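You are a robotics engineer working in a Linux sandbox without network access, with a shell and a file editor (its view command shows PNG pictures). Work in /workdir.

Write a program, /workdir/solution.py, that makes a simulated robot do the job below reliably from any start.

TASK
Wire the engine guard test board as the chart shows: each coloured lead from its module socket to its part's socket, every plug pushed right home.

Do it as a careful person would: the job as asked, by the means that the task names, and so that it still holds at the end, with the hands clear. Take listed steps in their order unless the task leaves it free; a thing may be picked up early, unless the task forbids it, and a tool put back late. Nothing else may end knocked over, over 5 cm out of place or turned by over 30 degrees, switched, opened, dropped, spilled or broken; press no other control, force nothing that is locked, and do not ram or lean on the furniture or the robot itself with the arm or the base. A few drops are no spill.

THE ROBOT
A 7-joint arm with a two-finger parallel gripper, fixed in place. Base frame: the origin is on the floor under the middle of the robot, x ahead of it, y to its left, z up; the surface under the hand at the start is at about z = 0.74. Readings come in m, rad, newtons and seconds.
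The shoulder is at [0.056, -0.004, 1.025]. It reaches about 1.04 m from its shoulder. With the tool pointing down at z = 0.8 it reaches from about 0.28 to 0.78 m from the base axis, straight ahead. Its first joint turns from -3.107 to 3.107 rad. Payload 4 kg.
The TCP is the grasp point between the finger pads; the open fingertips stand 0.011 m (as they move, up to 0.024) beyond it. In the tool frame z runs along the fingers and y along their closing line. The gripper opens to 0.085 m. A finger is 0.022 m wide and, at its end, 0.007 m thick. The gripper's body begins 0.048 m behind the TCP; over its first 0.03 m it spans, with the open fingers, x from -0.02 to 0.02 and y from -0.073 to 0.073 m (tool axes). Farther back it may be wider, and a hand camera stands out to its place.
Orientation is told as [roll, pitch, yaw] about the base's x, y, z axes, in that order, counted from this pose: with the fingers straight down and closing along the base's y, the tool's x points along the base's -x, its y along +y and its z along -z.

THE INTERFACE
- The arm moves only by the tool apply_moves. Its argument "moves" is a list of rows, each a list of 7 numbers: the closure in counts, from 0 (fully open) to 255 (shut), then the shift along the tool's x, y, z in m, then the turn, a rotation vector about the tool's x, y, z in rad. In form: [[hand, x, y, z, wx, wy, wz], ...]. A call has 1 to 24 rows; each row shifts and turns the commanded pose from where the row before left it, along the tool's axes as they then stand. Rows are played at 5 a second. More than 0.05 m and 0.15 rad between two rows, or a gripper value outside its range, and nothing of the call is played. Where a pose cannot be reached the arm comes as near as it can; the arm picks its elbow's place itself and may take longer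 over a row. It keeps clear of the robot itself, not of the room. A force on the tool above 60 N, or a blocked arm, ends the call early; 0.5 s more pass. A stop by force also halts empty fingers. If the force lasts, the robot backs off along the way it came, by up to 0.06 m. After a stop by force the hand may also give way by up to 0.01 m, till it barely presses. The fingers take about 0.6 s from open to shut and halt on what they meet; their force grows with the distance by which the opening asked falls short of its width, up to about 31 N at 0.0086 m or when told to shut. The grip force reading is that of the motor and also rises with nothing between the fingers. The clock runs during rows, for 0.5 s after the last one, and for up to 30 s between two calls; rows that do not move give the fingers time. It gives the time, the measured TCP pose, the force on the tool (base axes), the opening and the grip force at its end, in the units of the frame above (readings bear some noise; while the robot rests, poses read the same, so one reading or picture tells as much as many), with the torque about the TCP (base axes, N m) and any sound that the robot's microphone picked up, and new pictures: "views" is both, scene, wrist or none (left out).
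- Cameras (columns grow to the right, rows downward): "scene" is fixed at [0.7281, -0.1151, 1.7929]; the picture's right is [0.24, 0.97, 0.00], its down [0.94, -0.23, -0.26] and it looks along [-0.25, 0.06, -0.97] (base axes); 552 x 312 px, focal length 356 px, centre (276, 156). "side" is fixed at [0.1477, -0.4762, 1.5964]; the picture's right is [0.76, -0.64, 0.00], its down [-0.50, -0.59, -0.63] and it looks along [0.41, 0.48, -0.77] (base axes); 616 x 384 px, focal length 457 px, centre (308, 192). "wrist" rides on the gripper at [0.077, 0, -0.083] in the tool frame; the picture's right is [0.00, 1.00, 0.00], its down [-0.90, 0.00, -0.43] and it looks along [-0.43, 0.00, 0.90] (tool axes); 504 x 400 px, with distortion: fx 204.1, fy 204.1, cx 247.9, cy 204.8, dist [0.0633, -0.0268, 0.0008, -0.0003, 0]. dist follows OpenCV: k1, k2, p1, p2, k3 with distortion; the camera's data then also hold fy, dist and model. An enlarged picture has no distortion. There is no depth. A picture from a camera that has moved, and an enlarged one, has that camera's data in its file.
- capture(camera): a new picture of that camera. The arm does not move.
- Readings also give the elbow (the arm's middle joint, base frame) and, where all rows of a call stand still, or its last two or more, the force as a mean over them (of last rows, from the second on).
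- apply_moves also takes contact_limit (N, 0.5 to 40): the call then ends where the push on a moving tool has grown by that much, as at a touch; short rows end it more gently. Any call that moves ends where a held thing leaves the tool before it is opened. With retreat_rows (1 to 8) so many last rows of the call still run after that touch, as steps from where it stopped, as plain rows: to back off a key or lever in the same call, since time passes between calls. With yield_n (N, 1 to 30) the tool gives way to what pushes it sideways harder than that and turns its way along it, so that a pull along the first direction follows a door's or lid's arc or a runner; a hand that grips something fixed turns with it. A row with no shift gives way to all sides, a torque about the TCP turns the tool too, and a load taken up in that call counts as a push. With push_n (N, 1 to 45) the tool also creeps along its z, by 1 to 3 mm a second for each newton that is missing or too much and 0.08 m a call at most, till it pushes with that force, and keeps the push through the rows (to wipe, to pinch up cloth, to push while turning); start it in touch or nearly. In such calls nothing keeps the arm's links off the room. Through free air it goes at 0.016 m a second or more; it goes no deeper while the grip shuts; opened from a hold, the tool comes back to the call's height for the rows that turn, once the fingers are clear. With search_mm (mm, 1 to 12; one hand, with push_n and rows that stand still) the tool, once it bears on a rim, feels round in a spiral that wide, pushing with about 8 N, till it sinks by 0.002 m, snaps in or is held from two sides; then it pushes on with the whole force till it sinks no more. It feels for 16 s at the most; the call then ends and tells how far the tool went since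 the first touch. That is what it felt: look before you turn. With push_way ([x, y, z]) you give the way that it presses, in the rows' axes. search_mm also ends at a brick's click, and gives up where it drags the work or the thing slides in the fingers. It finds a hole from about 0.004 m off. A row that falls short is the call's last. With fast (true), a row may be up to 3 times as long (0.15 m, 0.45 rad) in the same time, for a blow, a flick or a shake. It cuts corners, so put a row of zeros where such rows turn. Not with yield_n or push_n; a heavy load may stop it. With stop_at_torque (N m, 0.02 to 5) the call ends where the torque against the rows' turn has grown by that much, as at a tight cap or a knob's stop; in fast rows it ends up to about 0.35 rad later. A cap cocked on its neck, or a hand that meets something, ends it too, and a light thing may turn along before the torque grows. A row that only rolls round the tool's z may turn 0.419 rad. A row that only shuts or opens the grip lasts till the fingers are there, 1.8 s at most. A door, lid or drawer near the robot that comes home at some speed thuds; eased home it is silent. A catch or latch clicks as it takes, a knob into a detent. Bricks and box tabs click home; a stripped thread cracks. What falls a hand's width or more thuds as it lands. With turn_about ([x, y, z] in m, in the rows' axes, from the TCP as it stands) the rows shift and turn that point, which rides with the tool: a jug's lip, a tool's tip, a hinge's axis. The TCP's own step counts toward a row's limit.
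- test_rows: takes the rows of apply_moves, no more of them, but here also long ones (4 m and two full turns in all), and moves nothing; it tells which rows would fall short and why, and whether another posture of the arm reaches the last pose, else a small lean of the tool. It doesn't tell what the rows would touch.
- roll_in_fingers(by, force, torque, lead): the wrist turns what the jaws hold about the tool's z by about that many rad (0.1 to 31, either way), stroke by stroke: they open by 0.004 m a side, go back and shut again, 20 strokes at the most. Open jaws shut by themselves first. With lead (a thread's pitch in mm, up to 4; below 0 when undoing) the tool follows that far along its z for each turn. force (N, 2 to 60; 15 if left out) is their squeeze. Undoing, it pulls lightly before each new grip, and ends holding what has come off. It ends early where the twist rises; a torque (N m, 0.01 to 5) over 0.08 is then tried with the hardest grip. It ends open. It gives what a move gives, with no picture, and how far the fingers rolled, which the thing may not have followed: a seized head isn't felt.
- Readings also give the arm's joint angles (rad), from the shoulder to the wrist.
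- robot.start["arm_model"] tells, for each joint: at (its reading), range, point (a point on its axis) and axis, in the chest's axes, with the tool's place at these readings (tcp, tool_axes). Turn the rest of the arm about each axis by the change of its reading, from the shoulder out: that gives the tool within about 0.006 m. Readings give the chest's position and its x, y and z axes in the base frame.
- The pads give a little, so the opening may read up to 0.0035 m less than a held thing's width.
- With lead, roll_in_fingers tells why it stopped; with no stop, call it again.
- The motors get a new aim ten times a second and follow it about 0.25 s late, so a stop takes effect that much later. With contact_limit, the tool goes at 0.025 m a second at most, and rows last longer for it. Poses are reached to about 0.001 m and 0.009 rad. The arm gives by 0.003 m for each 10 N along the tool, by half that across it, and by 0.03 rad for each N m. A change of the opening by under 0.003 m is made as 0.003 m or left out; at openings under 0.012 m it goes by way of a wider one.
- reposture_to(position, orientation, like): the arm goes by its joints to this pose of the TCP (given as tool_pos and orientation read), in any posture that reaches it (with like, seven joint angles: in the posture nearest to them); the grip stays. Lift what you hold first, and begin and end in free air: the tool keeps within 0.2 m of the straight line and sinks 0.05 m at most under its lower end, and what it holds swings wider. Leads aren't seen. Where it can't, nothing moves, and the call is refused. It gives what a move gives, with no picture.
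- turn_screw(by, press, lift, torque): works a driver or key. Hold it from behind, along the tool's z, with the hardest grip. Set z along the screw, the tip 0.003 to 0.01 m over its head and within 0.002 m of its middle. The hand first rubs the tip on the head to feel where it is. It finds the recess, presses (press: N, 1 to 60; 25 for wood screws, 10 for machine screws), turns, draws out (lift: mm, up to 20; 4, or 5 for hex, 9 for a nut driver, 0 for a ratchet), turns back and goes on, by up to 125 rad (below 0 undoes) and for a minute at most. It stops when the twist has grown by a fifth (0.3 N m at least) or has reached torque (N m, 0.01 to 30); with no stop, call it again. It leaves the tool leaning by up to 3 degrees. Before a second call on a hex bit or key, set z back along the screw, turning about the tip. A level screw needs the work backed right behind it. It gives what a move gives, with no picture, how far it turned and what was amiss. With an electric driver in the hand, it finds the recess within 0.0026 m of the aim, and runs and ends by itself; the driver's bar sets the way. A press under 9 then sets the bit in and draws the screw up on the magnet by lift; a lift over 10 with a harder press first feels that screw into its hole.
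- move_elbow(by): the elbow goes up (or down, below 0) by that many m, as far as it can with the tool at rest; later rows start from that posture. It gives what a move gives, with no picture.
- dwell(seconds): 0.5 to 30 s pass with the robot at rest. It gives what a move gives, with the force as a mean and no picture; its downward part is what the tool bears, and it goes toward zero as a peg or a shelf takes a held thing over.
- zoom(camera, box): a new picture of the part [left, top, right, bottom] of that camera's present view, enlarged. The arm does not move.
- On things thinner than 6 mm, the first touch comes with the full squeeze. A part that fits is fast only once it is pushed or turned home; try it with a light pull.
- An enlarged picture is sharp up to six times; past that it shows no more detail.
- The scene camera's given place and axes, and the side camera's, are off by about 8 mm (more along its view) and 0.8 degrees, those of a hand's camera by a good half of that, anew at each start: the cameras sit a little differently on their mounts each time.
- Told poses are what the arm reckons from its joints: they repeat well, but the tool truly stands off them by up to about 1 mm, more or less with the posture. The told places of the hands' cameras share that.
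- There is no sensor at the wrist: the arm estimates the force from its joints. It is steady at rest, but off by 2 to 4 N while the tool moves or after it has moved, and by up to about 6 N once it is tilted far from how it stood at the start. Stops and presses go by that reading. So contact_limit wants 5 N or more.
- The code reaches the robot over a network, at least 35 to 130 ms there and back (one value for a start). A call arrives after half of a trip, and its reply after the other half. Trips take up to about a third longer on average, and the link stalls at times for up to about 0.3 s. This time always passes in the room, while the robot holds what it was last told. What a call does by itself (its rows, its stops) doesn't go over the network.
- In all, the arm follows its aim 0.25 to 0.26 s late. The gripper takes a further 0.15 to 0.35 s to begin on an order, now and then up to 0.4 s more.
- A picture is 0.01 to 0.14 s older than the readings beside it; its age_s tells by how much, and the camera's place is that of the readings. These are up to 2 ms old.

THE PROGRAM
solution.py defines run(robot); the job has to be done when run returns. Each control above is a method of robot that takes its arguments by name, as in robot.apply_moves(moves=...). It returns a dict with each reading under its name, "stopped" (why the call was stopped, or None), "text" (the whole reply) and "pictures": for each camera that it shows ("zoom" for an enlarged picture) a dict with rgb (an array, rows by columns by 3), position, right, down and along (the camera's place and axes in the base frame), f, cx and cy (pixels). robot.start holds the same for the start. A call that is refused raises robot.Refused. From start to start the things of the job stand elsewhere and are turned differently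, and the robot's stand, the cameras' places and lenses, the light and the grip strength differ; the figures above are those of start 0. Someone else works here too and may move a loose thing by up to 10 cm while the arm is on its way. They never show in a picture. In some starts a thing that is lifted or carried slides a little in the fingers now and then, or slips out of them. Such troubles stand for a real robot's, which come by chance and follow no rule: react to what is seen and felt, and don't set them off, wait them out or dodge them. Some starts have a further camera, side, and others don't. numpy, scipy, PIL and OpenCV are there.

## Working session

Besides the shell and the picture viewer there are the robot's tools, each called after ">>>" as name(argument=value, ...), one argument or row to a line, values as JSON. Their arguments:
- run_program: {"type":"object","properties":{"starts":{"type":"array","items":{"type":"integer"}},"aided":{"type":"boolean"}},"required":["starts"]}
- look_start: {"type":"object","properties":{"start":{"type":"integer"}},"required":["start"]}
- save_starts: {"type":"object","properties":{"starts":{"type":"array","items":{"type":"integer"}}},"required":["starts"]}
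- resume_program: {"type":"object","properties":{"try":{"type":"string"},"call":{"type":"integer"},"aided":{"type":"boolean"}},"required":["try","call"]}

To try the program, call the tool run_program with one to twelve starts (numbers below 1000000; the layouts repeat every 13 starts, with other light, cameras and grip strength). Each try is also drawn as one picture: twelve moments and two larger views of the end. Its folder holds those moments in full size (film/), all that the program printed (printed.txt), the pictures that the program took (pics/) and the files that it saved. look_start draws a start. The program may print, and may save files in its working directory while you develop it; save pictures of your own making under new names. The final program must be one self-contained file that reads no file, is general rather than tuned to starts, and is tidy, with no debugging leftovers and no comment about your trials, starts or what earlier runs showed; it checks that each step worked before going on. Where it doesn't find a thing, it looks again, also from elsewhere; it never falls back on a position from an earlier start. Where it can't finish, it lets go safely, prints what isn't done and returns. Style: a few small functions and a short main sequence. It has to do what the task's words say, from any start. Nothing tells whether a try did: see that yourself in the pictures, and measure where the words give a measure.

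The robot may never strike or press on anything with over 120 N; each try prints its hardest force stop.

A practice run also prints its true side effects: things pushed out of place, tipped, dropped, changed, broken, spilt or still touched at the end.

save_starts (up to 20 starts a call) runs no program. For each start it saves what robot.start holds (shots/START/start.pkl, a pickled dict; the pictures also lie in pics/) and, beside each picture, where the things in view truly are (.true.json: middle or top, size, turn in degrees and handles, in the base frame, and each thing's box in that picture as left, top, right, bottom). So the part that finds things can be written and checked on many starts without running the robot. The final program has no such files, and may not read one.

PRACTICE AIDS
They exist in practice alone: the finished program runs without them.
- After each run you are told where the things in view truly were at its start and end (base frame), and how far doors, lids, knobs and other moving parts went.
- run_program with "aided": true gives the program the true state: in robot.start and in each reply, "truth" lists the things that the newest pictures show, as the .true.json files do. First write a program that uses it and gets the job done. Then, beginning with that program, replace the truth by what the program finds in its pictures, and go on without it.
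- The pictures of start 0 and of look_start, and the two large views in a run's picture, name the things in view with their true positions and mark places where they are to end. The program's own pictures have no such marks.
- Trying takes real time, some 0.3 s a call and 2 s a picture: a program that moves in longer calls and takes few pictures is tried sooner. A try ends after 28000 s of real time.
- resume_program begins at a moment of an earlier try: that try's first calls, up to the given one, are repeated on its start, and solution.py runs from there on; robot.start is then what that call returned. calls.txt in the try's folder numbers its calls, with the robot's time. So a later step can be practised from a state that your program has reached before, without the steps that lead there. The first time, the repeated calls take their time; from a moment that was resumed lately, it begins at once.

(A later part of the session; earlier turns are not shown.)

```bash
cd /workdir; cat src/f*.py
```

```text
# ---------------------------------------------------------------- planning

Grasp = namedtuple("Grasp", "cost tool held opening thickness")
Plan = namedtuple("Plan", "grasp onward end tether seat", defaults=[None])


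@functools.lru_cache
def grips(slant):
    """Places of the TCP in a plug's frame for fingers that slant so much to its pin, and how firmly each holds."""
    axes, tip = turn([0.0, slant, 0.0]), fingertip(2 * PLUG_RADIUS)
    ends = np.array([[x, 0.0, z] for x in np.arange(-0.014, 0.0141, 0.001) for z in np.arange(-0.028, -0.001, 0.001)])
    x, _, z = np.moveaxis((np.arange(-0.027, 0, 0.001)[:, None] * UP - ends[:, None]) @ axes, -1, 0)
    within = np.minimum(0.011 - abs(x), -z)
    hold = np.minimum(np.clip(within / 0.003, 0, 1).sum(1), 13) + 300 * np.minimum(within.max(1), 0.009)
    good = (hold > 6) & (ends[:, 2] + 0.011 * abs(np.sin(slant)) < -0.002)
    return (ends - tip * axes[:, 2])[good], hold[good]


def carve(bench, views, middle, half):
    """For each lead colour, the points round `middle` where the views that can tell all show it."""
    ticks = np.arange(-half, half, 0.002)
    grid = np.stack(np.meshgrid(ticks, ticks, np.arange(0.002, 0.04 + half, 0.002)), -1).reshape(-1, 3)
    grid += [middle[0], middle[1], bench.table_z]
    votes = np.zeros((len(grid), len(COLOURS)), np.int8)
    for view in views:
        image, free = view.balanced(bench.grey), view.ranges(bench.fixtures + hand_boxes(view.tool, view.width + 0.003)[:7])
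        verdict = np.dstack([np.where(cv2.dilate(likeness(image, colour), np.ones((3, 3))) < 0.5, -9,
                                      view.ranges([b for b in bench.fixtures if colour in b.alike], 0.002) > free)
                             for colour in COLOURS])
        column, row = (np.clip(view.project(grid), -1, free.shape[::-1]).round().astype(int) + 1).T
        seen = np.pad(free, 1)[row, column] > np.linalg.norm(grid - view.camera.at, axis=1) - 0.003
        votes[seen] += np.pad(verdict, ((1, 1), (1, 1), (0, 0))).astype(np.int8)[row[seen], column[seen]]
    clouds = [grid[filled] for filled in votes.T >= min(3, len(views))]
    return {colour: points[bench.distance(points) > 0.001] for colour, points in zip(COLOURS, clouds)}


def strays(bench, sighting):
    """A height map of the cords and other plugs round a plug."""
    plug = sighting.plug
    points = np.concatenate(list(carve(bench, sighting.views, plug.point(PLUG_MIDDLE), 0.044).values()))
    own = plug.point([[0, 0, z] for z in np.arange(-0.026, 0, 0.002)] + [[0.006, 0, SLEEVE_Z], [0.012, 0, SLEEVE_Z]])
    apart = np.linalg.norm((points[:, None] - own)[..., :2], axis=-1).min(1) > 0.009
    return Ground(bench.board, np.full_like(bench.bare.heights, -1)).with_balls(points[apart], 0.0015)


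def grasps(bench, sighting, rng):
    """The ways to take a plug that leave the hand room, the best first."""
    plug, soft, found = sighting.plug, strays(bench, sighting), []
    sleeve = plug.point([[x, 0.0, SLEEVE_Z] for x in np.arange(0.008, SLEEVE_END + 0.003, 0.002)])
    hard = bench.ground(but=plug.at).widened(0.001).lowered(0.0007).with_balls(sleeve, SLEEVE_RADIUS + 0.0003)
    level_roll = heading(np.cross(UP, plug.axes[:, 2]) @ plug.axes) - np.pi / 2
    for roll, slant in itertools.product(level_roll + np.arange(24) * np.pi / 12, np.radians(SLANTS)):
        rolled = plug.axes @ turn(UP * roll)
        axes, (places, holds) = rolled @ turn([0.0, slant, 0.0]), grips(slant)
        places = plug.at + places @ rolled.T
        if axes[2, 2] > -0.55 or abs(axes[2, 1]) > 0.52 or not in_reach(Frame(places[0], axes)):
            continue
        for opening, penalty in ((0.03, 0), (0.021, 2)):
            fingers = np.r_[hand_points(opening)[0], hand_points(2 * PLUG_RADIUS)[0]] @ axes.T
            free = np.flatnonzero(hard.room(places[:, None] + fingers[np.argsort(fingers[:, 2])[:60]]).min(1) > 0)
            free = free[hard.room(places[free, None] + fingers).min(1, initial=1) > 0]
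            if len(free):
                costs = np.sqrt(np.sum(soft.room(places[free, None] + fingers) < 0, 1)) - holds[free]
                tool = Frame(places[free[costs.argmin()]], axes)
                if hard.hand_room(tool, opening) > 0:
                    cost = costs.min() + penalty + 12 * abs(axes[2, 1]) + 4 * (1 + axes[2, 2]) + rng.uniform(0, 1.5)
                    found.append(Grasp(cost, tool, tool.inverse().times(plug), opening, PLUG_GRIP))
    return sorted(found, key=lambda grasp: grasp.cost)


def cord_stretches(points, rng):
    """The middles and directions of thin, straight stretches among the points."""
    for point in rng.permutation(points)[:150]:
        stretch = points[np.linalg.norm(points - point, axis=1) < 0.016]
        middle = stretch.mean(0)
        spread, ways = np.linalg.eigh((stretch - middle).T @ (stretch - middle) / len(stretch))
        if len(stretch) > 20 and spread[2] > 0.0075 ** 2 and spread[1] < 0.0026 ** 2:
            yield middle, ways[:, 2]


def cord_grasps(bench, clouds, colour, rng):
    """The ways to pinch this colour's cord and no other, the best first: near a plug, so that the two hang apart."""
    ground, tip, found = bench.ground().widened(0.002), fingertip(0.0), []
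    others = np.concatenate([points for c, points in clouds.items() if c != colour])
    virtual_plug = Frame(np.array([PLUG_LENGTH / 2, 0.0, 0.016]), turn([0.0, np.pi / 2, 0.0]))
    for middle, along in cord_stretches(clouds[colour], rng):
        leans = [lean * way for lean in (0.0, 0.3, 0.6) for way in (level(heading(middle)), np.sign(along @ middle) * along)]
        for lean, sign in itertools.product(leans[1:], (1, -1)):
            z = unit(lean * [1, 1, 0] - UP)
            y = sign * unit(np.cross(z, along))
            tool = Frame(middle - (tip - 0.012) * z, np.c_[np.cross(y, z), y, z])
            if abs(z @ along) > 0.75 or not in_reach(tool):
                continue
            tool = tool.moved(max(0.0, -0.0015 - ground.hand_room(tool, 0.024)) * UP)
            cord = tool.local(middle + np.linspace(-0.012, 0.012, 25)[:, None] * along)
            hold = np.clip((tip - cord[:, 2]) / 0.006, 0, 1) @ (abs(cord[:, :2]) < [0.011, 0.005]).all(1)
            span = Box(tool, (-0.014, -0.028, tip - 0.045), (0.014, 0.028, tip + 0.004))
            own = clouds[colour][np.linalg.norm(np.cross(clouds[colour] - middle, along), axis=1) > 0.006]
            crowding = 4 * np.sqrt(np.sum(span.distance(others) < 0)) + np.sqrt(np.sum(span.distance(own) < 0))
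            from_plug = min(np.linalg.norm(middle - place) for place in bench.last_seen[colour])
            cost = crowding - min(hold, 12) + 5 * np.linalg.norm(lean) + 150 * from_plug + rng.uniform(0, 2)
            found += [Grasp(cost, tool, virtual_plug, 0.024, CORD_GRIP)] * int(hold > 3)
    return sorted(found, key=lambda grasp: grasp.cost)


def stage(bench, socket):
    """The place in front of a part's socket where its lead's other plug is to wait."""
    return bench.board.point([-0.31, 1.6 * SOCKETS[socket][1], -BOARD_HEIGHT])


def lane(bench, socket):
    """Points along the way from a part's socket to its waiting place."""
    return np.linspace(stage(bench, socket), bench.holes[socket], 6)[:4]


def seats(bench, socket, held, ground):
    """The frames, with their costs, in which a held plug can go into a socket with its cord towards the robot."""
    between_parts = -0.4 * np.sign(SOCKETS[socket][1]) * (socket in PART_SOCKETS)
    for turned in (0.0, 0.3, -0.3, 0.6, -0.6, 0.9, -0.9):
        seat = upright(bench.holes[socket], heading(-bench.board.axes[:, 0]) + between_parts + turned)
        tool = seat.moved(0.004 * UP).times(held.inverse())
        if tool.axes[2, 2] < -0.55 and in_reach(tool) and ground.hand_room(tool, RELEASE_OPENING) > 0.002:
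            yield 4 * abs(turned) + 10 * (1 + tool.axes[2, 2]), seat


def free_spots(bench, near, tether):
    """Places on the open table that leave a cord from `tether` nearly straight, and what speaks against each."""
    spots = bench.board.point(plane_grid(np.array([-0.11, 0.02, -BOARD_HEIGHT]), (0.23, 0.37), 0.02).reshape(-1, 3))
    slack = 0.255 - np.linalg.norm(spots - tether, axis=1)
    good = (bench.bare.widened(0.045).room(spots) > -0.001) & (slack > 0) & (slack < 0.16)
    spots, costs = spots[good], 1.3 * slack[good] + 1.1 * np.linalg.norm(spots[good] - near, axis=1)
    for socket in bench.plugged:
        if bench.partner(socket) not in bench.plugged and np.linalg.norm(bench.holes[socket] - tether) > 0.01:
            costs += 3 * np.clip(0.06 - np.linalg.norm(spots[:, None] - lane(bench, socket), axis=-1).min(1), 0, 1)
    around = spots[:, None] + plane_grid(np.zeros(3), (0.04, 0.04), 0.003).reshape(-1, 3)
    clutter = [view.sample(np.max(list(masks.values()), 0), around).mean(1) for view, masks in bench.tiles.values()]
    return spots, costs + np.max(clutter, 0)


def layings(bench, grasp, tether):
    """Tool poses that lay a grasped plug on the table, the best first: turned so that it can be taken again for
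    plugging in, but little, with its sleeve towards `tether`, so that the cord lets it lie, and not as before."""
    held, ground = grasp.held, bench.ground()
    slant = np.arctan2(held.axes[0, 2], held.axes[2, 2])
    side = 1 if slant > -0.1 else -1
    spots, costs = free_spots(bench, grasp.tool.at, tether)
    pins = np.arange(0, 2 * np.pi, np.pi / 18)
    turns = np.array([tilted(pin + (side < 0) * np.pi, np.clip(side * np.pi / 2 - slant, -0.65, 0.85)) for pin in pins])
    costs = costs[:, None] - 0.1 * unit(tether - spots) @ (turns @ held.axes[:, 0]).T
    costs -= 0.15 * turns @ held.axes[:, 2] @ grasp.tool.axes @ held.axes[:, 2]
    for before in bench.laid:
        costs += np.outer(np.clip(0.5 - 3 * np.linalg.norm(spots - before.at, axis=1), 0, 1),
                          np.clip(turns @ held.axes[:, 2] @ before.axes[:, 2], 0, 1))
    ends = held.point([[0, 0, PIN_LENGTH], [0, 0, 0], [0, 0, -PLUG_LENGTH], [SLEEVE_END, 0, SLEEVE_Z]])
    lowest = min(np.min(hand_points(2 * PLUG_RADIUS)[0] @ turns[0, 2]), np.min(ends @ turns[0, 2] - [0.002, 0.007, 0.007, 0.005]))
    for i, j in zip(*np.unravel_index(np.argsort(costs, axis=None), costs.shape)):
        tool = Frame(spots[i] - turns[j] @ held.point(PLUG_MIDDLE) * [1, 1, 0] + (0.002 - lowest) * UP, turns[j])
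        poses = [tool] + [Frame(spots[i] + 0.028 * UP, tilted(pins[j] + off, lean)) for off, lean in ((-0.2, 0.97), (0.2, 0.97), (0, 0.5))]
        if all(map(in_reach, poses)) and all(ground.hand_room(pose, 0.03) > 0 for pose in poses):
            yield tool


def aloft(bench, point, height, like=None):
    """A pose in reach with the TCP at this height over the board's top, above `point` or on its near side;
    where it can be, turned like another."""
    x, y, _ = bench.board.local(point)
    lean, spin = lean_and_spin(like) if like else (np.zeros(2), 0.0)
    for back in np.arange(0.0, 0.3, 0.03):
        at = bench.board.point([min(x, 0.09) - back, y, height])
        for pose in itertools.chain((Frame(at, tool_axes(lean * share, spin)) for share in (1, 0.5)),
                                    leaning_poses(at, np.zeros(3), spin)):
            if posture(pose)[1] > 0.05 and bench.clear(pose):
                return pose
    return PARKED


def hoisting(bench, mate, landing, end):
    """Poses that take a lead up until its other plug hangs free, and then set that plug down at `landing`."""
    return [aloft(bench, mate, 0.2), aloft(bench, mate, 0.42), aloft(bench, landing, 0.42, end), aloft(bench, landing, 0.27, end)]


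def worth_trying(bench, grasp):
    """Whether no grasp like this one has missed, and few others at this place."""
    near = [tool.change_to(grasp.tool) for tool in bench.missed if np.linalg.norm(tool.at - grasp.tool.at) < 0.025]
    return len(near) < 3 and all(np.linalg.norm(change[3:]) > 0.3 for change in near)


def plug_plans(bench, socket, seen, rng):
    """What could be done next with a lead's plugs, the best first: to plug one in, or else to lay one better."""
    standing, ground, options = [s for s in seen if s.standing], bench.ground(), []
    anchored = bench.partner(socket) in bench.plugged
    tether = bench.holes[bench.partner(socket)] if anchored else stage(bench, socket)
    for sighting in standing or seen:
        mate = next((s for s in seen if s is not sighting), sighting).plug.at
        found = [grasp for grasp in grasps(bench, sighting, rng) if worth_trying(bench, grasp)]
        options += [(grasp.cost + LAY_COST, grasp, mate, None) for grasp in found[:6]]
        for grasp in found[:40] * (len(standing) < 2):
            options += [(grasp.cost + cost, grasp, mate, seat)
                        for cost, seat in itertools.islice(seats(bench, socket, grasp.held, ground), 2)]
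    for _, grasp, mate, seat in sorted(options, key=lambda option: option[0]):
        tether = mate if len(standing) == 2 else tether
        for end in [seat.times(grasp.held.inverse())] if seat else itertools.islice(layings(bench, grasp, tether), 3):
            lift = [end.moved(HOVER * UP)] if anchored or len(standing) == 2 else hoisting(bench, mate, tether, end)
            yield Plan(grasp, lift + [end.moved(0.065 * UP)], end, tether, seat)


def cord_plans(arm, bench, socket, rng):
    """Plans to lift a lead by its cord, near where its plugs were seen, and to lay it on the open table."""
    colour, landing = bench.wiring[socket], stage(bench, socket)
    for place in sorted(bench.last_seen[colour], key=np.linalg.norm)[:3]:
        middle = np.r_[place[:2] + 0.04 * unit((place - bench.board.at)[:2]), bench.table_z + 0.04]
        views = close_views(arm, bench, middle, 0.26, 0.28)
        found = cord_grasps(bench, carve(bench, views, middle, 0.1), colour, rng) if len(views) > 1 else []
        for grasp in [grasp for grasp in found if worth_trying(bench, grasp)][:8]:
            for end in itertools.islice(layings(bench, grasp, landing), 1):
                onward = hoisting(bench, grasp.tool.at, landing, end) + [end.moved(0.065 * UP)]
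                yield Plan(grasp, onward, end, landing)


def first_passable(arm, bench, plans):
    """The first plan that the arm can carry out clear of the furniture, with the route to its grasp; or two Nones."""
    for plan in plans:
        over = plan.grasp.tool.moved(HOVER * UP)
        if all(bench.bare.hand_room(pose, 0.03) > 0.02 for pose in path([over, *plan.onward], 0.04)):
            goals = route(arm, bench, over)
            if goals and arm.can([*goals, plan.grasp.tool, over, *plan.onward, plan.end]):
                return plan, goals
    return None, None
```

```bash
cd /workdir; cat src/g*.py; cat dev/trace.py; cat mk.sh; cat ed.py; cat summ.py
```

```text
# ---------------------------------------------------------------- handling

def holds(arm, grasp):
    return grasp.thickness[0] < arm.width < grasp.thickness[1]


def take(arm, grasp, goals):
    """Goes to a grasp and, unless the fingers land on something, takes it; tells whether it is held."""
    arm.go(*goals)
    arm.open_to(grasp.opening)
    arm.go(grasp.tool.moved(0.02 * UP), step=0.02, rest=2)
    free = arm.force
    arm.go(grasp.tool, step=0.005, rest=2, bearing=True)
    if (arm.force - free)[2] < 12:
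        arm.open_to(0.0)
    if not holds(arm, grasp):
        arm.open_to(grasp.opening)
    arm.go(grasp.tool.moved(0.03 * UP), step=0.006, rest=0, bearing=True)
    arm.go(grasp.tool.moved(HOVER * UP), step=0.02)
    return holds(arm, grasp)


def carry(arm, plan):
    """Takes what is held through a plan's poses; gives up where the lead catches on something or slips away."""
    for pose in plan.onward:
        may_tauten = pose.at[2] > arm.aim.at[2] + 0.15 or len(plan.onward) == 2
        if not arm.go(pose, step=0.03, **({"contact_limit": 12} if may_tauten else {})) or not holds(arm, plan.grasp):
            return False
    return True


def let_go(arm, opening):
    arm.open_to(opening)
    arm.go(arm.aim.moved(0.07 * UP), step=0.02)


def set_down(arm, tool):
    arm.go(tool, step=0.015, rest=2, bearing=True)
    let_go(arm, 0.03)


def lay_aside(arm, bench, plan):
    """Lays what is held on a free part of the table near where it came from, if it can get there."""
    for tool in itertools.islice(layings(bench, plan.grasp, plan.tether), 15):
        over = tool.moved(HOVER * UP)
        if all(bench.bare.hand_room(pose, 0.03) > 0.02 for pose in path([arm.aim, over], 0.04)) and arm.can([over, tool]):
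            if arm.go(over, step=0.025, contact_limit=15):
                set_down(arm, tool)
            return


def pushes(arm, home, start, most, count):
    """Pushes down towards `home` in short steps with up to about `most` N, giving way to sideways forces,
    which would jam the pin. Yields the height left and the force after each."""
    free, shift = arm.force, start * UP
    for step in range(count):
        arm.go(home.moved(shift + 0.0007 * level(2.4 * step) * (step > 4)), step=0.004, rest=2, bearing=True)
        gap, push = arm.pose.at - home.at, arm.force - free
        yield gap[2], push[2]
        shift += (0.00015 * push - 0.6 * gap) * [1, 1, 0] * (push[2] > 4) - 0.0025 * UP * (push[2] < most)


def start_pin(arm, seat, held):
    """Puts the held plug's pin into its socket as far as it goes lightly, feeling round for the hole if need be.
    The plug may have slid in the fingers, so depths count from where the pin has met the board."""
    sideways, stops = unit(np.cross(UP, seat.times(held.inverse()).axes[:, 1])), []
    for x, y in FEELING:
        surface, touch = max(stops[-3:], default=PIN_LENGTH), 0.0
        home = seat.moved(x * sideways + y * np.cross(UP, sideways)).times(held.inverse())
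        arm.go(home.moved((surface + 0.007) * UP), step=0.015, rest=2)
        for out, force in pushes(arm, home, surface - 0.0045, 14, 10):
            touch, depth = max(touch, out * (force > 4)), surface - out
            if depth > 0.016 or (depth > 0.0105 and force > 7) or (depth < 0.0025 and force > 9):
                break
        if touch - out > (0.002 if depth > 0.0095 else 0.004):
            arm.go(arm.pose, step=0.004, bearing=True)
            return True
        stops.append(out)
        arm.go(home.moved((max(surface, out) + 0.007) * UP), step=0.01, rest=0, bearing=True)
        if touch < 0.005 or not arm.holding:
            break
    return False


def press_home(arm, bench, socket):
    """Presses firmly on the plug in a socket with the shut fingers; tells whether it is home. One that has
    clicked in may feel a little high, as a cord can lie on it."""
    top, tips = bench.holes[socket] + PLUG_LENGTH * UP, fingertip(0.0) * UP
    home = next(itertools.chain(leaning_poses(top, tips, lean_and_spin(arm.aim)[1]), leaning_poses(top, tips, 0.0)))
    arm.go(home.moved(0.07 * UP))
    arm.open_to(0.0)
    arm.go(home.moved(0.02 * UP), step=0.02, rest=2)
    for gap, force in pushes(arm, home, -0.004, 47, 18):
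        low = gap < (0.003 if "snap" in arm.heard or socket in bench.plugged else 0.001)
        if gap < -0.002 or arm.reading["stopped"] or (force > 22 and (low or gap > 0.012)):
            break
    arm.go(home.moved(HOVER * UP), step=0.02)
    return low and gap > -0.002


def park(arm, bench):
    """Sets down what is still held; brings the hand back over the table's near side, in the arm's plain posture."""
    if arm.holding:
        set_down(arm, arm.aim.moved((0.025 - bench.ground().hand_room(arm.aim, 0.03)) * UP))
    arm.open_to(WIDE_OPEN)
    goals = bench and route(arm, bench, PARKED)
    if not (goals and arm.go(*goals)):
        shift = PARKED.at - arm.aim.at
        arm.play([arm.aim.moved(shift * [t ** 2, t ** 2, 2 * t - t ** 2]) for t in np.linspace(0.05, 1, 20)])
    arm.repose(PARKED)


def deliver(arm, bench, socket, plan):
    """Carries out a plan from the moment that its grasp is held. What doesn't get there is laid aside."""
    arrived = carry(arm, plan)
    arm.heard.clear()
    if arrived and not plan.seat:
        set_down(arm, plan.end)
        bench.laid.append(plan.end.times(plan.grasp.held))
    elif arrived and start_pin(arm, plan.seat, plan.grasp.held):
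        let_go(arm, RELEASE_OPENING)
        if press_home(arm, bench, socket):
            bench.plugged[socket], bench.laid = plan.seat, []
        else:
            bench.unseated[bench.wiring[socket]] = [plan.seat.point(PLUG_MIDDLE)]
    elif arm.holding:
        arm.go(arm.aim.moved(arrived * HOVER * UP), step=0.02)
        lay_aside(arm, bench, plan)


def work_on(arm, bench, socket, rng):
    """One step towards a plug that is home in this socket."""
    colour, anchored = bench.wiring[socket], bench.partner(socket) in bench.plugged
    seen = find_plugs(arm, bench, colour, 1 if anchored else 2)
    park(arm, bench)
    plan, goals = first_passable(arm, bench, plug_plans(bench, socket, seen, rng))
    if not plan and anchored:
        bench.unseated[colour] = [bench.plugged.pop(bench.partner(socket)).point(PLUG_MIDDLE)]
    elif not plan:
        plan, goals = first_passable(arm, bench, cord_plans(arm, bench, socket, rng))
    if not plan:
        bench.missed.clear()
    elif not take(arm, plan.grasp, goals):
        bench.missed.append(plan.grasp.tool)
    else:
        bench.unseated.pop(colour, None)
        deliver(arm, bench, socket, plan)
        bench.racked = {hole: c for hole, c in bench.racked.items() if c != colour}
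        bench.last_seen[colour] = [plan.tether] + [arm.aim.at] * (socket not in bench.plugged)


def check_all(arm, bench):
    """Presses on each wired plug once more and strikes off any that is no longer home."""
    for _ in range(2):
        arm.heard.clear()
        for socket in sorted(bench.plugged):
            if not press_home(arm, bench, socket):
                bench.unseated[bench.wiring[socket]] = [bench.plugged.pop(socket).point(PLUG_MIDDLE)]
        if "pop" not in arm.heard:
            break


def next_socket(bench, steps):
    """The socket to work on: the parts' row first, leads near the robot first, but none on top of another lead;
    one that is begun goes on, till it has taken many steps."""
    def rank(socket):
        colour = bench.wiring[socket]
        nearness = min([bench.board.local(place)[0] for place in bench.last_seen[colour]], default=1.0)
        loose = [place for i in PART_SOCKETS if i not in bench.plugged and i != socket for place in bench.last_seen[bench.wiring[i]]]
        covers = socket in PART_SOCKETS and any(np.linalg.norm(lane(bench, socket) - place, axis=1).min() < 0.08 for place in loose)
        return steps[socket] // 4 + 1.5 * (socket in MODULE_SOCKETS), steps[socket] % 4 == 0, nearness + 0.1 * covers

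    return min((i for i in range(len(SOCKETS)) if i not in bench.plugged
                and (i in PART_SOCKETS or bench.partner(i) in bench.plugged)), key=rank)


def wire_all(arm, bench):
    rng, steps = np.random.default_rng(0), np.zeros(len(SOCKETS), int)
    for tile in TILES:
        view = survey(arm, bench, tile)
        for colour in COLOURS if view else ():
            bench.last_seen[colour] += [p for p in blobs(bench, view, colour)[:2] if bench.fixtures[0].distance(p) > 0.013]
    while len(bench.plugged) < len(SOCKETS) and steps.sum() < MOST_STEPS:
        socket = next_socket(bench, steps)
        steps[socket] += 1
        with contextlib.suppress(arm.robot.Refused):
            work_on(arm, bench, socket, rng)
            if len(bench.plugged) == len(SOCKETS):
                check_all(arm, bench)
        park(arm, bench)


def find_bench(arm):
    """The bench with its board measured and its chart read, or None."""
    board = spot_board(arm)
    board, views = fit_board(arm, board) if board else (None, None)
    bench = board and Bench(board, views)
    if bench:
        bench.wiring = read_chart(arm, bench)
    return bench if bench and bench.wiring else None


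def run(robot):
    arm = Arm(robot)
    park(arm, None)
    bench = find_bench(arm) or find_bench(arm)
    if bench is None:
        print("Not done: the board or its chart could not be made out, so nothing is wired.")
        return park(arm, None)
    wire_all(arm, bench)
    for socket, colour in enumerate(bench.wiring):
        if socket not in bench.plugged:
            print(f"Not done: the {colour} lead isn't home in its {'part' if socket in PART_SOCKETS else 'module'} socket.")


# ---- tracing
import pickle,time,traceback
LOG=open('log.txt','w'); SHEET=[]; DATA=[]; G={}
def say(*a): print(f"[{G['arm'].reading['clock']:.0f}]" if 'arm' in G else '',*a,file=LOG,flush=True)
def plain(o):
    if isinstance(o,View): return pack(o)
    if isinstance(o,Frame): return tuple(o)
    if isinstance(o,dict): return {k:plain(v) for k,v in o.items()}
    if isinstance(o,(list,tuple)): return [plain(v) for v in o]
    return o
def pack(v):
    d=plain(vars(v)); d['rgb']=cv2.imencode('.jpg',v.rgb[...,::-1],[cv2.IMWRITE_JPEG_QUALITY,97,cv2.IMWRITE_JPEG_SAMPLING_FACTOR,cv2.IMWRITE_JPEG_SAMPLING_FACTOR_444])[1]; return d
def loc(p): return ','.join(str(int(round(x*1000))) for x in G['bench'].board.local(p))
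def add(im,tag):
    im=cv2.resize(im,(375,300),interpolation=cv2.INTER_AREA); cv2.putText(im,f"{G['arm'].reading['clock']:.0f} {tag}",(3,14),0,.5,(0,255,255),1); SHEET.append(im)
    cv2.imwrite(f'm{len(SHEET):03d}.jpg',im[...,::-1])
def outside(tag,point=None,span=.95):
    arm=G['arm']; c=arm.robot.start['pictures']['scene']; point=G['bench'].board.point([-.1,0,0]) if point is None else point
    x,y,z=camera_frame(c).local(point); u,v=c['cx']+c['f']*x/z,c['cy']+c['f']*y/z; h=c['f']*span/z/2
    H,W=c['rgb'].shape[:2]
    add(arm.robot.zoom(camera='scene',box=[int(max(0,u-h)),int(max(0,v-h*.8)),int(min(W,u+h)),int(min(H,v+h*.8))])['pictures']['zoom']['rgb'],tag)
class Spy:
    def __init__(s,r): s.r,s.start,s.Refused,s.n=r,r.start,r.Refused,0
    def __getattr__(s,k):
        def call(**kw):
            s.n+=1
            try: out=getattr(s.r,k)(**kw)
            except s.r.Refused as e: say('  REFUSED',k,e); raise
            if out.get('truth'): G['truth']=out['truth']
            if k=='apply_moves':
                notes=[l for l in out['text'].split('\n') if 'heard' in l or 'reach' in l or 'short' in l]
                if out['stopped'] or notes: say('   !',out['stopped'] or '',[n[:150] for n in notes],'F',out['force'],'w',out['gripper_width'])
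                G.setdefault('trail',[]).append((round(out['tool_pos'][2]*1000,1),round(out.get('mean force',out['force'])[2]),round(float(np.hypot(*out['force'][:2])))))
            return out
        return call
def wrap(name,after=None,before=None):
    f=globals()[name]
    def g(*a,**k):
        if before: before(*a)
        G['trail']=[]
        r=f(*a,**k)
        if after: after(r,*a)
        return r
    globals()[name]=g
def ang(x): return int(round(np.degrees(x)))
def desc(p): return f"{loc(p.at)} tilt{ang(np.arccos(-p.axes[2,2]))} pin{ang(heading(p.axes[:,2]))} slv{ang(heading(p.axes[:,0]))}/{ang(np.arcsin(p.axes[2,0]))}"
def a_bench(b,arm):
    if b: G['bench']=b; say('bench',np.round(b.board.at,4),np.round(arm.mount_error,4),b.wiring); DATA.append(('bench',plain([b.board,b.chart,b.grey,b.wiring,arm.mount_error])))
wrap('find_bench',a_bench)
wrap('work_on',lambda r,arm,b,s,rng:(say('  ->','HOME' if s in b.plugged else 'not yet'),outside(f'after {s} {b.wiring[s]}')),lambda arm,b,s,rng:say(f'== socket {s} {b.wiring[s]} call {arm.robot.n}'))
_cv=close_views
def close_views(*a):
    G['views']=_cv(*a); return G['views']
def a_ex(s,arm,b,c,place,known):
    say('  examine',c,loc(place),len(G['views']),s and (desc(s.plug)+' standing'*bool(s.standing))); DATA.append(('examine',arm.reading['clock'],c,place,plain(G['views']),plain(known),s and plain(s.plug)))
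wrap('examine',a_ex)
def a_cg(r,b,clouds,c,rng):
    say('  cord grasps',len(r),{k:len(v) for k,v in clouds.items() if len(v)}); DATA.append(('cord',G['arm'].reading['clock'],c,plain(G['views']),clouds))
    if r:
        v=G['views'][0]; im=v.rgb.copy()
        for q in v.project(clouds[c]): cv2.circle(im,(int(q[0]),int(q[1])),0,(255,0,255),-1)
        for q in v.project(r[0].tool.point([[0,y,.024] for y in(-.012,.012)])): cv2.circle(im,(int(q[0]),int(q[1])),4,(0,255,0),-1)
        add(im,'cord')
wrap('cord_grasps',a_cg)
def a_fp(r,arm,b,plans):
    p=r[0]; G['plan']=p
    if not p: return say('  no plan')
    g=p.grasp; l,sp=lean_and_spin(g.tool)
    say(f"  plan {'insert' if p.seat else 'lay'} {'cord'*(g.thickness==CORD_GRIP)} cost{g.cost:.0f} at {loc(g.tool.at)} lean{ang(np.linalg.norm(l))} spin{ang(sp)} slant{ang(np.arctan2(g.held.axes[0,2],g.held.axes[2,2]))} open{g.opening}",p.seat and f'sleeve{ang(heading(p.seat.axes[:,0]))}' or '')
wrap('first_passable',a_fp)
def a_take(r,arm,g,goals):
    say('  take',r,arm.width,'' if r else G['trail'][-6:])
    if not r: add(arm.zoom(g.tool.at,.15).rgb,'missed')
wrap('take',a_take)
wrap('carry',lambda r,arm,p:say('  carry',r,arm.width,loc(arm.pose.at)))
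def b_sp(arm,seat,held):
    v=arm.zoom(arm.pose.times(held).point([0,0,-.005]),.075); im=v.rgb.copy(); P=arm.pose.times(held)
    for q in v.project(np.r_[outline(P.at[None],P.axes[None],v.camera.at)[0][0],P.point([PIN_TIP])]): cv2.circle(im,(int(q[0]),int(q[1])),2,(0,255,0),-1)
    add(im,'held')
def a_sp(r,arm,seat,held):
    z=seat.times(held.inverse()).at[2]*1000
    say('  start_pin',r,' '.join(f'{a-z:.0f}/{f}/{l}' for a,f,l in G['trail'] if a-z<26))
    if not r or len(G['trail'])>14: add(arm.zoom(seat.at,.08).rgb,f'pin {r}')
wrap('start_pin',a_sp,b_sp)
def a_ph(r,arm,b,s):
    z=(b.holes[s][2]+PLUG_LENGTH+fingertip(0))*1000
    say('  press',s,r,' '.join(f'{a-z:.1f}/{f}/{l}' for a,f,l in G['trail'] if a-z<22))
    if not r: add(arm.zoom(b.holes[s],.1).rgb,'press failed')
wrap('press_home',a_ph)
wrap('set_down',lambda r,arm,t:say('  laid at',loc(t.at),'pin',ang(heading(t.axes@G['plan'].grasp.held.axes[:,2])),'slv',ang(heading(t.axes@G['plan'].grasp.held.axes[:,0]))))
def a_in(r,arm,b):
    say('checked',len(b.plugged)); park(arm,b); [add(v.rgb,'end') for v in _cv(arm,b,b.holes[:12].mean(0)+.015*UP,.36,.3)]
wrap('check_all',a_in,lambda *a:say('== inspect'))
def b_ns(b,steps):
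    if not steps.sum(): say('seen',{c:[loc(p) for p in ps] for c,ps in b.last_seen.items()},b.racked)
wrap('next_socket',None,b_ns)
_run=run; _init=Arm.__init__
def init(self,robot): _init(self,robot); G['arm']=self
Arm.__init__=init
def run(robot):
    try: _run(Spy(robot))
    except Exception: say(traceback.format_exc()); print(traceback.format_exc()[-600:])
    finally:
        say('end'); pickle.dump(DATA,open('data.pkl','wb'))
        if 'bench' in G: print('plugged',len(G['bench'].plugged),'clock',G['arm'].reading['clock'])
#!/bin/bash
cd /workdir; cat src/*.py dev/trace.py "$@" > solution.py; python -m pyflakes solution.py 2>/dev/null | head; python -c "import ast;ast.parse(open('solution.py').read())"
def sub(f,a,b):
    s=open(f).read(); assert s.count(a)==1,(f,a[:50],s.count(a)); open(f,'w').write(s.replace(a,b))
def between(f,a,b,new):
    s=open(f).read(); i=s.index(a); j=s.index(b,i); open(f,'w').write(s[:i]+new+s[j:])
A,B,C,D,E,F,G=['src/'+n+'.py' for n in 'a_head b_arm c_view d_board e_plug f_plan g_act'.split()]; T='dev/trace.py'
import sys,re,glob
for r in sys.argv[1:]:
  for d in sorted(glob.glob(f'/workdir/runs/{r}*')):
    L=open(d+'/log.txt').read().split('\n'); out=[]; cur=None
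    for l in L:
        m=re.search(r'== socket (\d+) (\w+)',l)
        if m: cur=[f"{m[1]}{m[2][:3]}:"]; out.append(cur); continue
        if '== inspect' in l: cur=['INSPECT']; out.append(cur); continue
        if cur is None: continue
        if 'examine' in l and l.endswith('None'): cur.append('x')
        if 'plan lay' in l: cur.append('C' if 'cord' in l else 'A' if 'again' in l else 'L')
        if 'plan insert' in l: cur.append('I')
        if 'no plan' in l: cur.append('0')
        if 'take False' in l: cur.append('[take]')
        if 'again False' in l: cur.append('[again]')
        if 'carry False' in l: cur.append('[carry]')
        if 'start_pin' in l: cur.append('[pin]' if 'False' in l else ('' if len(re.findall(r' 2[45]/',l))<2 else f"p{len(re.findall(r' 2[45]/',l))//2+1}"))
        if 'press' in l: cur.append('[press]' if 'False' in l else '+')
        if 'pop' in l: cur.append('[POP]')
        if 'thud' in l: cur.append('[THUD]')
        if 'out of reach' in l: cur.append('[reach]')
        if 'REFUSED' in l: cur.append('[ref]')
        if 'left the' in l or 'leaves' in l: cur.append('[slip]')
        if 'Traceback' in l: cur.append('[CRASH]')
    print(d.split('/')[-1],len(out),' '.join(''.join(c) for c in out))
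```

```bash
cd /workdir; python summ.py 019; cat held.py endv.py sheet.py; grep -n "press" runs/019_start29/log.txt | head -30; ls runs/019_start29 | head -80; head -5 runs/019_start29/calls.txt
```

```text
019_start23 17 8gre:I+ 7whi:I+ 6yel:I+ 11bla:I+ 10red:L 10red:I+ 9blu:I+ 2whi:L 2whi:I+ 0yel:I+ 1gre:I+ 3red:Ip6+ 4blu:L 4blu:L 4blu:I+ 5bla:I+ INSPECT++++++++++++
019_start24 23 8gre:L 8gre:I+ 7whi:I+ 6yel:xL 6yel:xI+ 10red:L 10red:I+ 11bla:I+ 9blu:I+ 4blu:I+ 3red:L 3red:I+ 5bla:L 5bla:L 5bla:L 5bla:I+ 0yel:I[pin] 0yel:I[pin] 0yel:I+ 1gre:L 1gre:I+ 2whi:I+ INSPECT++++++++++++
019_start25 21 8gre:I+ 7whi:L[slip][take] 7whi:I+ 6yel:I+ 11bla:L 11bla:I+ 10red:I[pin] 10red:I+ 9blu:Ip3+ 5bla:I[reach][reach][carry] 5bla:L 5bla:L 5bla:I+ 0yel:I+ 1gre:L 1gre:I+ 2whi:L 2whi:I+ 3red:I+ 4blu:I+ INSPECT++++++++++++
019_start26 61 8gre:I[pin] 8gre:Ip2+ 7whi:I+ 6yel:xL 6yel:I[pin] 6yel:L 6yel:I+ 10red:I+ 11bla:Ip4+ 9blu:L 9blu:I+ 0yel:L 0yel:L 0yel:I+ 1gre:L 1gre:L 1gre:I[take] 1gre:Ip2+ 2whi:L 2whi:L 2whi:L 2whi:L 3red:L 3red:I+ 5bla:L 5bla:L 5bla:I+ 4blu:0 9blu:I[POP][POP][pin] 9blu:I+[THUD] 4blu:Ip4+ 2whi:I+ INSPECT+++[press]++++++[press]+ 10red:x00 10red:x00 10red:x00 10red:x00 10red:x00 10red:x00 10red:x00 10red:x00 10red:x00 10red:x00 10red:x00 10red:x00 10red:x00 10red:x00 10red:x00 10red:x00 10red:x00 10red:x00 10red:x00 10red:x00 10red:x00 10red:x00 10red:x00 10red:x00 10red:x00 10red:x00 10red:x00 10red:x00
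019_start27 24 8gre:L 8gre:I+ 6yel:I+ 7whi:L 7whi:I+ 10red:I+ 9blu:I+ 11bla:0C 11bla:I[pin] 11bla:xI+ 1gre:L 1gre:I+ 2whi:L 2whi:I+ 5bla:L 5bla:I+ 0yel:L 0yel:I+ 3red:I+ 4blu:L 4blu:L 4blu:L 4blu:I+ INSPECT++++++++++++
019_start28 29 8gre:I+ 6yel:L 6yel:I+ 7whi:I+ 11bla:I+ 10red:L 10red:I+ 9blu:I+ 1gre:L 1gre:L 1gre:L 1gre:I+ 0yel:L 0yel:Ip2+ 2whi:L 2whi:L 2whi:I+ 3red:I+ 4blu:I+ 5bla:L 5bla:L 5bla:L 5bla:L 5bla:I[pin] 5bla:L 5bla:L 5bla:L 5bla:Ip2+ INSPECT++++++++++++
019_start29 26 8gre:Ip2+ 7whi:I+ 6yel:I+ 10red:I+ 11bla:0C 11bla:I+ 9blu:0C 9blu:I[take] 9blu:xxI[pin] 9blu:Ip3+ 1gre:L[take] 1gre:L 1gre:I[reach][take] 1gre:L 3red:L 3red:I+ 4blu:I+ 5bla:I+ 0yel:L 0yel:L 0yel:I+ 2whi:I+ 1gre:L 1gre:L 1gre:I+ INSPECT++++++++++++
019_start30 23 7whi:0C 7whi:I+ 6yel:xL 6yel:Ip3+ 8gre:L 8gre:I+ 11bla:I+ 10red:L 10red:I+ 9blu:I+ 0yel:L 0yel:L 0yel:I[reach][carry] 0yel:I+ 1gre:I+ 2whi:L[take] 2whi:L 2whi:I+ 3red:I+ 4blu:I+ 5bla:L 5bla:I+ INSPECT++++++++++++
019_start31 34 8gre:I+ 7whi:I+ 6yel:L 6yel:I+ 11bla:L 11bla:I+ 10red:L 10red:I+ 9blu:0C 9blu:I+ 4blu:L 4blu:L 4blu:L 4blu:I[carry] 0yel:I+ 1gre:L 1gre:L 1gre:I+ 2whi:L 2whi:I[pin] 2whi:I+ 3red:I+ 5bla:L 5bla:I+ 4blu:0 9blu:I[POP][POP][THUD][slip][carry] 9blu:I+ 4blu:I+ INSPECT++[press]+++++++++ 2whi:xL 2whi:L 2whi:xI[pin] 2whi:I+ INSPECT++++++++++++
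019_start32 23 8gre:L 8gre:xI+ 7whi:0C 7whi:I+ 6yel:L 6yel:L 6yel:I+ 11bla:L 11bla:I+ 10red:I+ 9blu:L 9blu:I+ 0yel:L[take] 0yel:L 0yel:I+ 1gre:I+ 2whi:I+ 3red:L 3red:I+ 4blu:I+ 5bla:L 5bla:I+ INSPECT++++++++++++
019_start33 22 8gre:I+ 7whi:I+ 6yel:xI+ 11bla:L 11bla:I+ 10red:L 10red:Ip2+ 9blu:0C 9blu:I+ 2whi:L 2whi:L 2whi:Ip3+ 4blu:I+ 0yel:I+ 1gre:I+ 3red:I+ 5bla:L 5bla:I[reach][reach][reach][take] 5bla:I+ INSPECT+++++++[press]++++ 7whi:I[POP]+ INSPECT++++++++++++
019_start34 21 8gre:Ip3+ 7whi:L[THUD][slip][take] 7whi:I+ 6yel:I+ 11bla:L 11bla:I+ 10red:L 10red:xI+ 9blu:L 9blu:L 9blu:L 9blu:I+ 3red:I+ 4blu:I+ 5bla:I+ 0yel:L 0yel:Ip2+ 1gre:L 1gre:Ip2+ 2whi:I+ INSPECT++++++++++++
import sys,re,glob,cv2,numpy as np
def frames(run):
    """index of mNNN.jpg for log events"""
    n=0; out=[]; sock=None
    for l in open(f'/workdir/runs/{run}/log.txt'):
        m=re.search(r'== socket (\d+)',l)
        if m: sock=int(m[1])
        if 'cord grasps' in l and not 'grasps 0 ' in l: n+=1; out.append((n,sock,'cord',l))
        if 'take False' in l: n+=1; out.append((n,sock,'missed',l))
        if 'start_pin' in l:
            n+=1; out.append((n,sock,'held',l))
            k=len(re.findall(r'-?\d+/-?\d+/\d+',l))
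            if 'False' in l or k>13: n+=1; out.append((n,sock,'pin',l))
        if 'press' in l and 'False' in l: n+=1; out.append((n,sock,'press',l))
        if '  ->' in l: n+=1; out.append((n,sock,'after',l))
        if 'checked' in l: n+=4
    return out
import sys,glob,cv2,numpy as np,os,json
rows=[]
for a in sys.argv[1:]:
    r,s=a.split(':'); s=int(s)
    fs=sorted(glob.glob(f'/workdir/runs/{r}/pics/*_zoom.png'),key=lambda f:int(os.path.basename(f).split('_')[0]))
    import pickle
    D=pickle.load(open(f'/workdir/runs/{r}/data.pkl','rb')); at,ax=[d for d in D if d[0]=='bench'][0][1][0]
    S=[[x,(2.5-i)*p,0.012] for x,p in ((0.015,0.046),(-0.06,0.056)) for i in range(6)]
    P=at+ax@np.array(S[s]); row=[]
    for f in fs[-5:]:
        j=json.load(open(f[:-3]+'json')); im=cv2.imread(f)
        if j["position"][2]>1.15 or j["position"][0]<0.3: continue
        q=np.array([j['right'],j['down'],j['along']])@(P-j['position']); u,v=j['cx']+j['f']*q[0]/q[2],j['cy']+j['f']*q[1]/q[2]
        k=375/(j['f']*0.09/q[2]); row.append(cv2.warpAffine(im,np.array([[k,0,187-k*u],[0,k,150-k*v]]),(375,300),flags=cv2.INTER_CUBIC))
    rows.append(np.hstack((row+[np.zeros((300,375,3),np.uint8)]*4)[:4]))
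cv2.imwrite('/workdir/my/a.png',np.vstack(rows))
import sys,glob,cv2,numpy as np
fs=[]
for a in sys.argv[1:]:
    r,*k=a.split(':'); f=sorted(glob.glob(f'/workdir/runs/{r}/m[0-9]*.jpg'))
    if k and ',' in k[0]: f=[f[int(i)-1] for i in k[0].split(',') if i]
    elif k: lo,hi=k[0].split('-'); f=f[int(lo or 1)-1:int(hi) if hi else None]
    fs+=f
M=np.zeros(((len(fs)+3)//4*300,1500,3),np.uint8)
for k,f in enumerate(fs): M[k//4*300:k//4*300+300,k%4*375:k%4*375+375]=cv2.imread(f)
cv2.imwrite('/workdir/my/a.png',M); print(len(fs))
11:[238]   press 8 True 19.6/-1/2 -0.3/6/3 -0.3/11/3 -0.4/14/3 -0.4/19/3 -0.4/22/3
21:[351]   press 7 True 19.7/-1/0 5.2/15/4 4.2/18/2 -0.5/15/2 -0.6/19/3 -0.6/23/5
31:[484]   press 6 True 19.8/0/1 3.8/13/3 -0.3/12/3 -0.3/17/3 -0.3/21/4 -0.4/26/5
41:[600]   press 10 True 19.9/1/1 5.5/18/4 4.6/21/2 4.0/25/2 -0.5/22/2 -0.5/25/3
61:[833]   press 11 True 19.3/-1/3 4.1/14/4 -0.2/12/3 -0.2/15/2 -0.2/19/5 -0.2/24/5
98:[1384]   press 9 True 19.8/1/0 6.0/18/5 4.7/20/4 3.9/23/2 -0.5/26/0
139:[1798]   press 3 True 19.3/1/1 5.6/14/5 5.0/16/3 4.4/19/2 3.9/22/3 -0.3/20/1 -0.3/24/4
148:[1902]   press 4 True 20.1/1/1 4.6/13/3 1.8/14/2 -0.2/14/2 -0.3/19/3 -0.3/22/3 -0.3/26/5
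157:[2002]   press 5 True 19.7/1/1 5.5/15/5 3.7/15/3 -0.4/13/2 -0.4/17/4 -0.4/20/4 -0.4/24/6
180:[2231]   press 0 True 19.5/0/1 5.1/16/2 4.4/18/2 4.0/22/3 3.6/25/2 -0.5/23/2
189:[2342]   press 2 True 19.5/1/1 5.3/13/4 4.9/17/3 4.1/18/2 3.7/21/3 -0.5/19/2 -0.5/23/5
212:[2569]   press 1 True 19.9/2/1 5.2/14/4 4.0/16/3 2.7/18/3 1.2/20/3 1.6/24/4
215:[2584]   press 0 True 20.4/1/1 -0.3/8/2 -0.3/12/3 -0.3/15/3 -0.4/19/4 -0.4/22/3 -0.4/26/5
216:[2599]   press 1 True 19.9/1/1 1.9/9/3 1.9/12/3 1.9/17/3 1.8/20/3 1.8/24/4
217:[2614]   press 2 True 20.3/1/0 -0.2/6/3 -0.2/11/4 -0.2/14/4 -0.2/18/4 -0.2/21/5 -0.2/26/7
218:[2630]   press 3 True 19.9/1/2 -0.3/6/3 -0.3/10/3 -0.3/13/3 -0.3/17/4 -0.3/20/4 -0.4/23/6
219:[2645]   press 4 True 19.8/1/1 -0.4/7/3 -0.4/10/2 -0.4/15/3 -0.4/18/4 -0.4/21/4 -0.4/25/5
220:[2661]   press 5 True 20.3/0/2 -0.2/6/3 -0.2/11/5 -0.2/13/6 -0.2/18/6 -0.2/20/5 -0.2/25/8
221:[2676]   press 6 True 20.1/0/0 -0.3/10/3 -0.3/13/3 -0.3/18/5 -0.4/22/6 -0.4/25/5
222:[2690]   press 7 True 20.1/2/1 -0.2/8/2 -0.2/13/2 -0.2/17/4 -0.3/22/4 -0.3/25/4
223:[2706]   press 8 True 19.7/2/1 -0.3/6/2 -0.4/11/3 -0.4/16/3 -0.4/20/3 -0.2/23/3 -0.3/29/6
224:[2720]   press 9 True 19.6/0/1 1.7/12/4 1.5/15/4 1.3/18/3 1.2/22/3 1.3/27/4
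225:[2735]   press 10 True 20.2/0/2 -0.2/6/3 -0.2/12/5 -0.2/15/5 -0.2/20/6 -0.3/23/6
226:[2749]   press 11 True 19.4/0/1 -0.2/7/3 -0.2/10/4 -0.2/15/5 -0.2/19/5 -0.2/24/7
calls.txt
data.pkl
film
film.png
log.txt
m001.jpg
m002.jpg
m003.jpg
m004.jpg
m005.jpg
m006.jpg
m007.jpg
m008.jpg
m009.jpg
m010.jpg
m011.jpg
m012.jpg
m013.jpg
m014.jpg
m015.jpg
m016.jpg
m017.jpg
m018.jpg
m019.jpg
m020.jpg
m021.jpg
m022.jpg
m023.jpg
m024.jpg
m025.jpg
m026.jpg
m027.jpg
m028.jpg
m029.jpg
m030.jpg
m031.jpg
m032.jpg
m033.jpg
m034.jpg
m035.jpg
m036.jpg
m037.jpg
m038.jpg
m039.jpg
m040.jpg
m041.jpg
m042.jpg
m043.jpg
m044.jpg
m045.jpg
m046.jpg
m047.jpg
m048.jpg
m049.jpg
pics
printed.txt
solution.py
1 1.0 s apply_moves
2 5.7 s apply_moves
3 15.3 s reposture_to
4 17.5 s apply_moves
5 17.6 s zoom
```

```bash
cd /workdir; python endv.py 019_start29:1 019_start31:0 019_start33:0 019_start34:5 019_start34:2; for s in 29 31 33 34; do grep -n "press . True.*[ ][12]\.[0-9]/2[0-9]/[0-9]*$" runs/019_start$s/log.txt | head -4; done
```

```text
212:[2569]   press 1 True 19.9/2/1 5.2/14/4 4.0/16/3 2.7/18/3 1.2/20/3 1.6/24/4
216:[2599]   press 1 True 19.9/1/1 1.9/9/3 1.9/12/3 1.9/17/3 1.8/20/3 1.8/24/4
224:[2720]   press 9 True 19.6/0/1 1.7/12/4 1.5/15/4 1.3/18/3 1.2/22/3 1.3/27/4
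241:[2700]   press 0 True 19.6/-1/1 2.1/9/4 2.0/11/4 2.0/15/6 2.0/17/6 2.0/20/6 2.0/23/7
250:[2833]   press 9 True 19.9/0/2 2.1/9/4 1.8/12/4 1.0/15/4 1.4/16/4 1.4/20/3 1.2/25/5
288:[3269]   press 0 True 20.4/-1/2 2.1/8/4 2.1/10/4 2.1/14/4 2.1/16/3 1.9/20/3 1.8/22/3
297:[3410]   press 9 True 20.3/-1/3 2.0/8/1 1.7/11/2 1.2/14/2 0.7/16/3 1.5/19/4 1.4/24/3
174:[2097]   press 0 True 20.5/2/0 2.0/13/2 2.0/16/1 1.9/20/3 1.9/23/3 1.9/27/2
199:[2390]   press 0 True 20.0/2/2 1.8/11/4 1.8/15/3 1.8/18/4 1.7/21/4 1.7/26/5
206:[2498]   press 7 True 19.9/-2/1 1.4/10/3 1.4/13/3 1.4/18/4 1.4/23/4
136:[1687]   press 5 True 19.4/0/1 5.2/14/4 4.1/15/1 2.5/18/2 2.5/21/3 1.7/22/3
182:[2159]   press 2 True 20.0/0/1 2.3/9/1 2.3/13/1 2.3/16/1 2.2/19/1 2.2/24/1
185:[2202]   press 5 True 19.6/0/1 2.2/9/1 2.2/12/2 2.1/16/2 2.1/19/1 2.1/23/2
```

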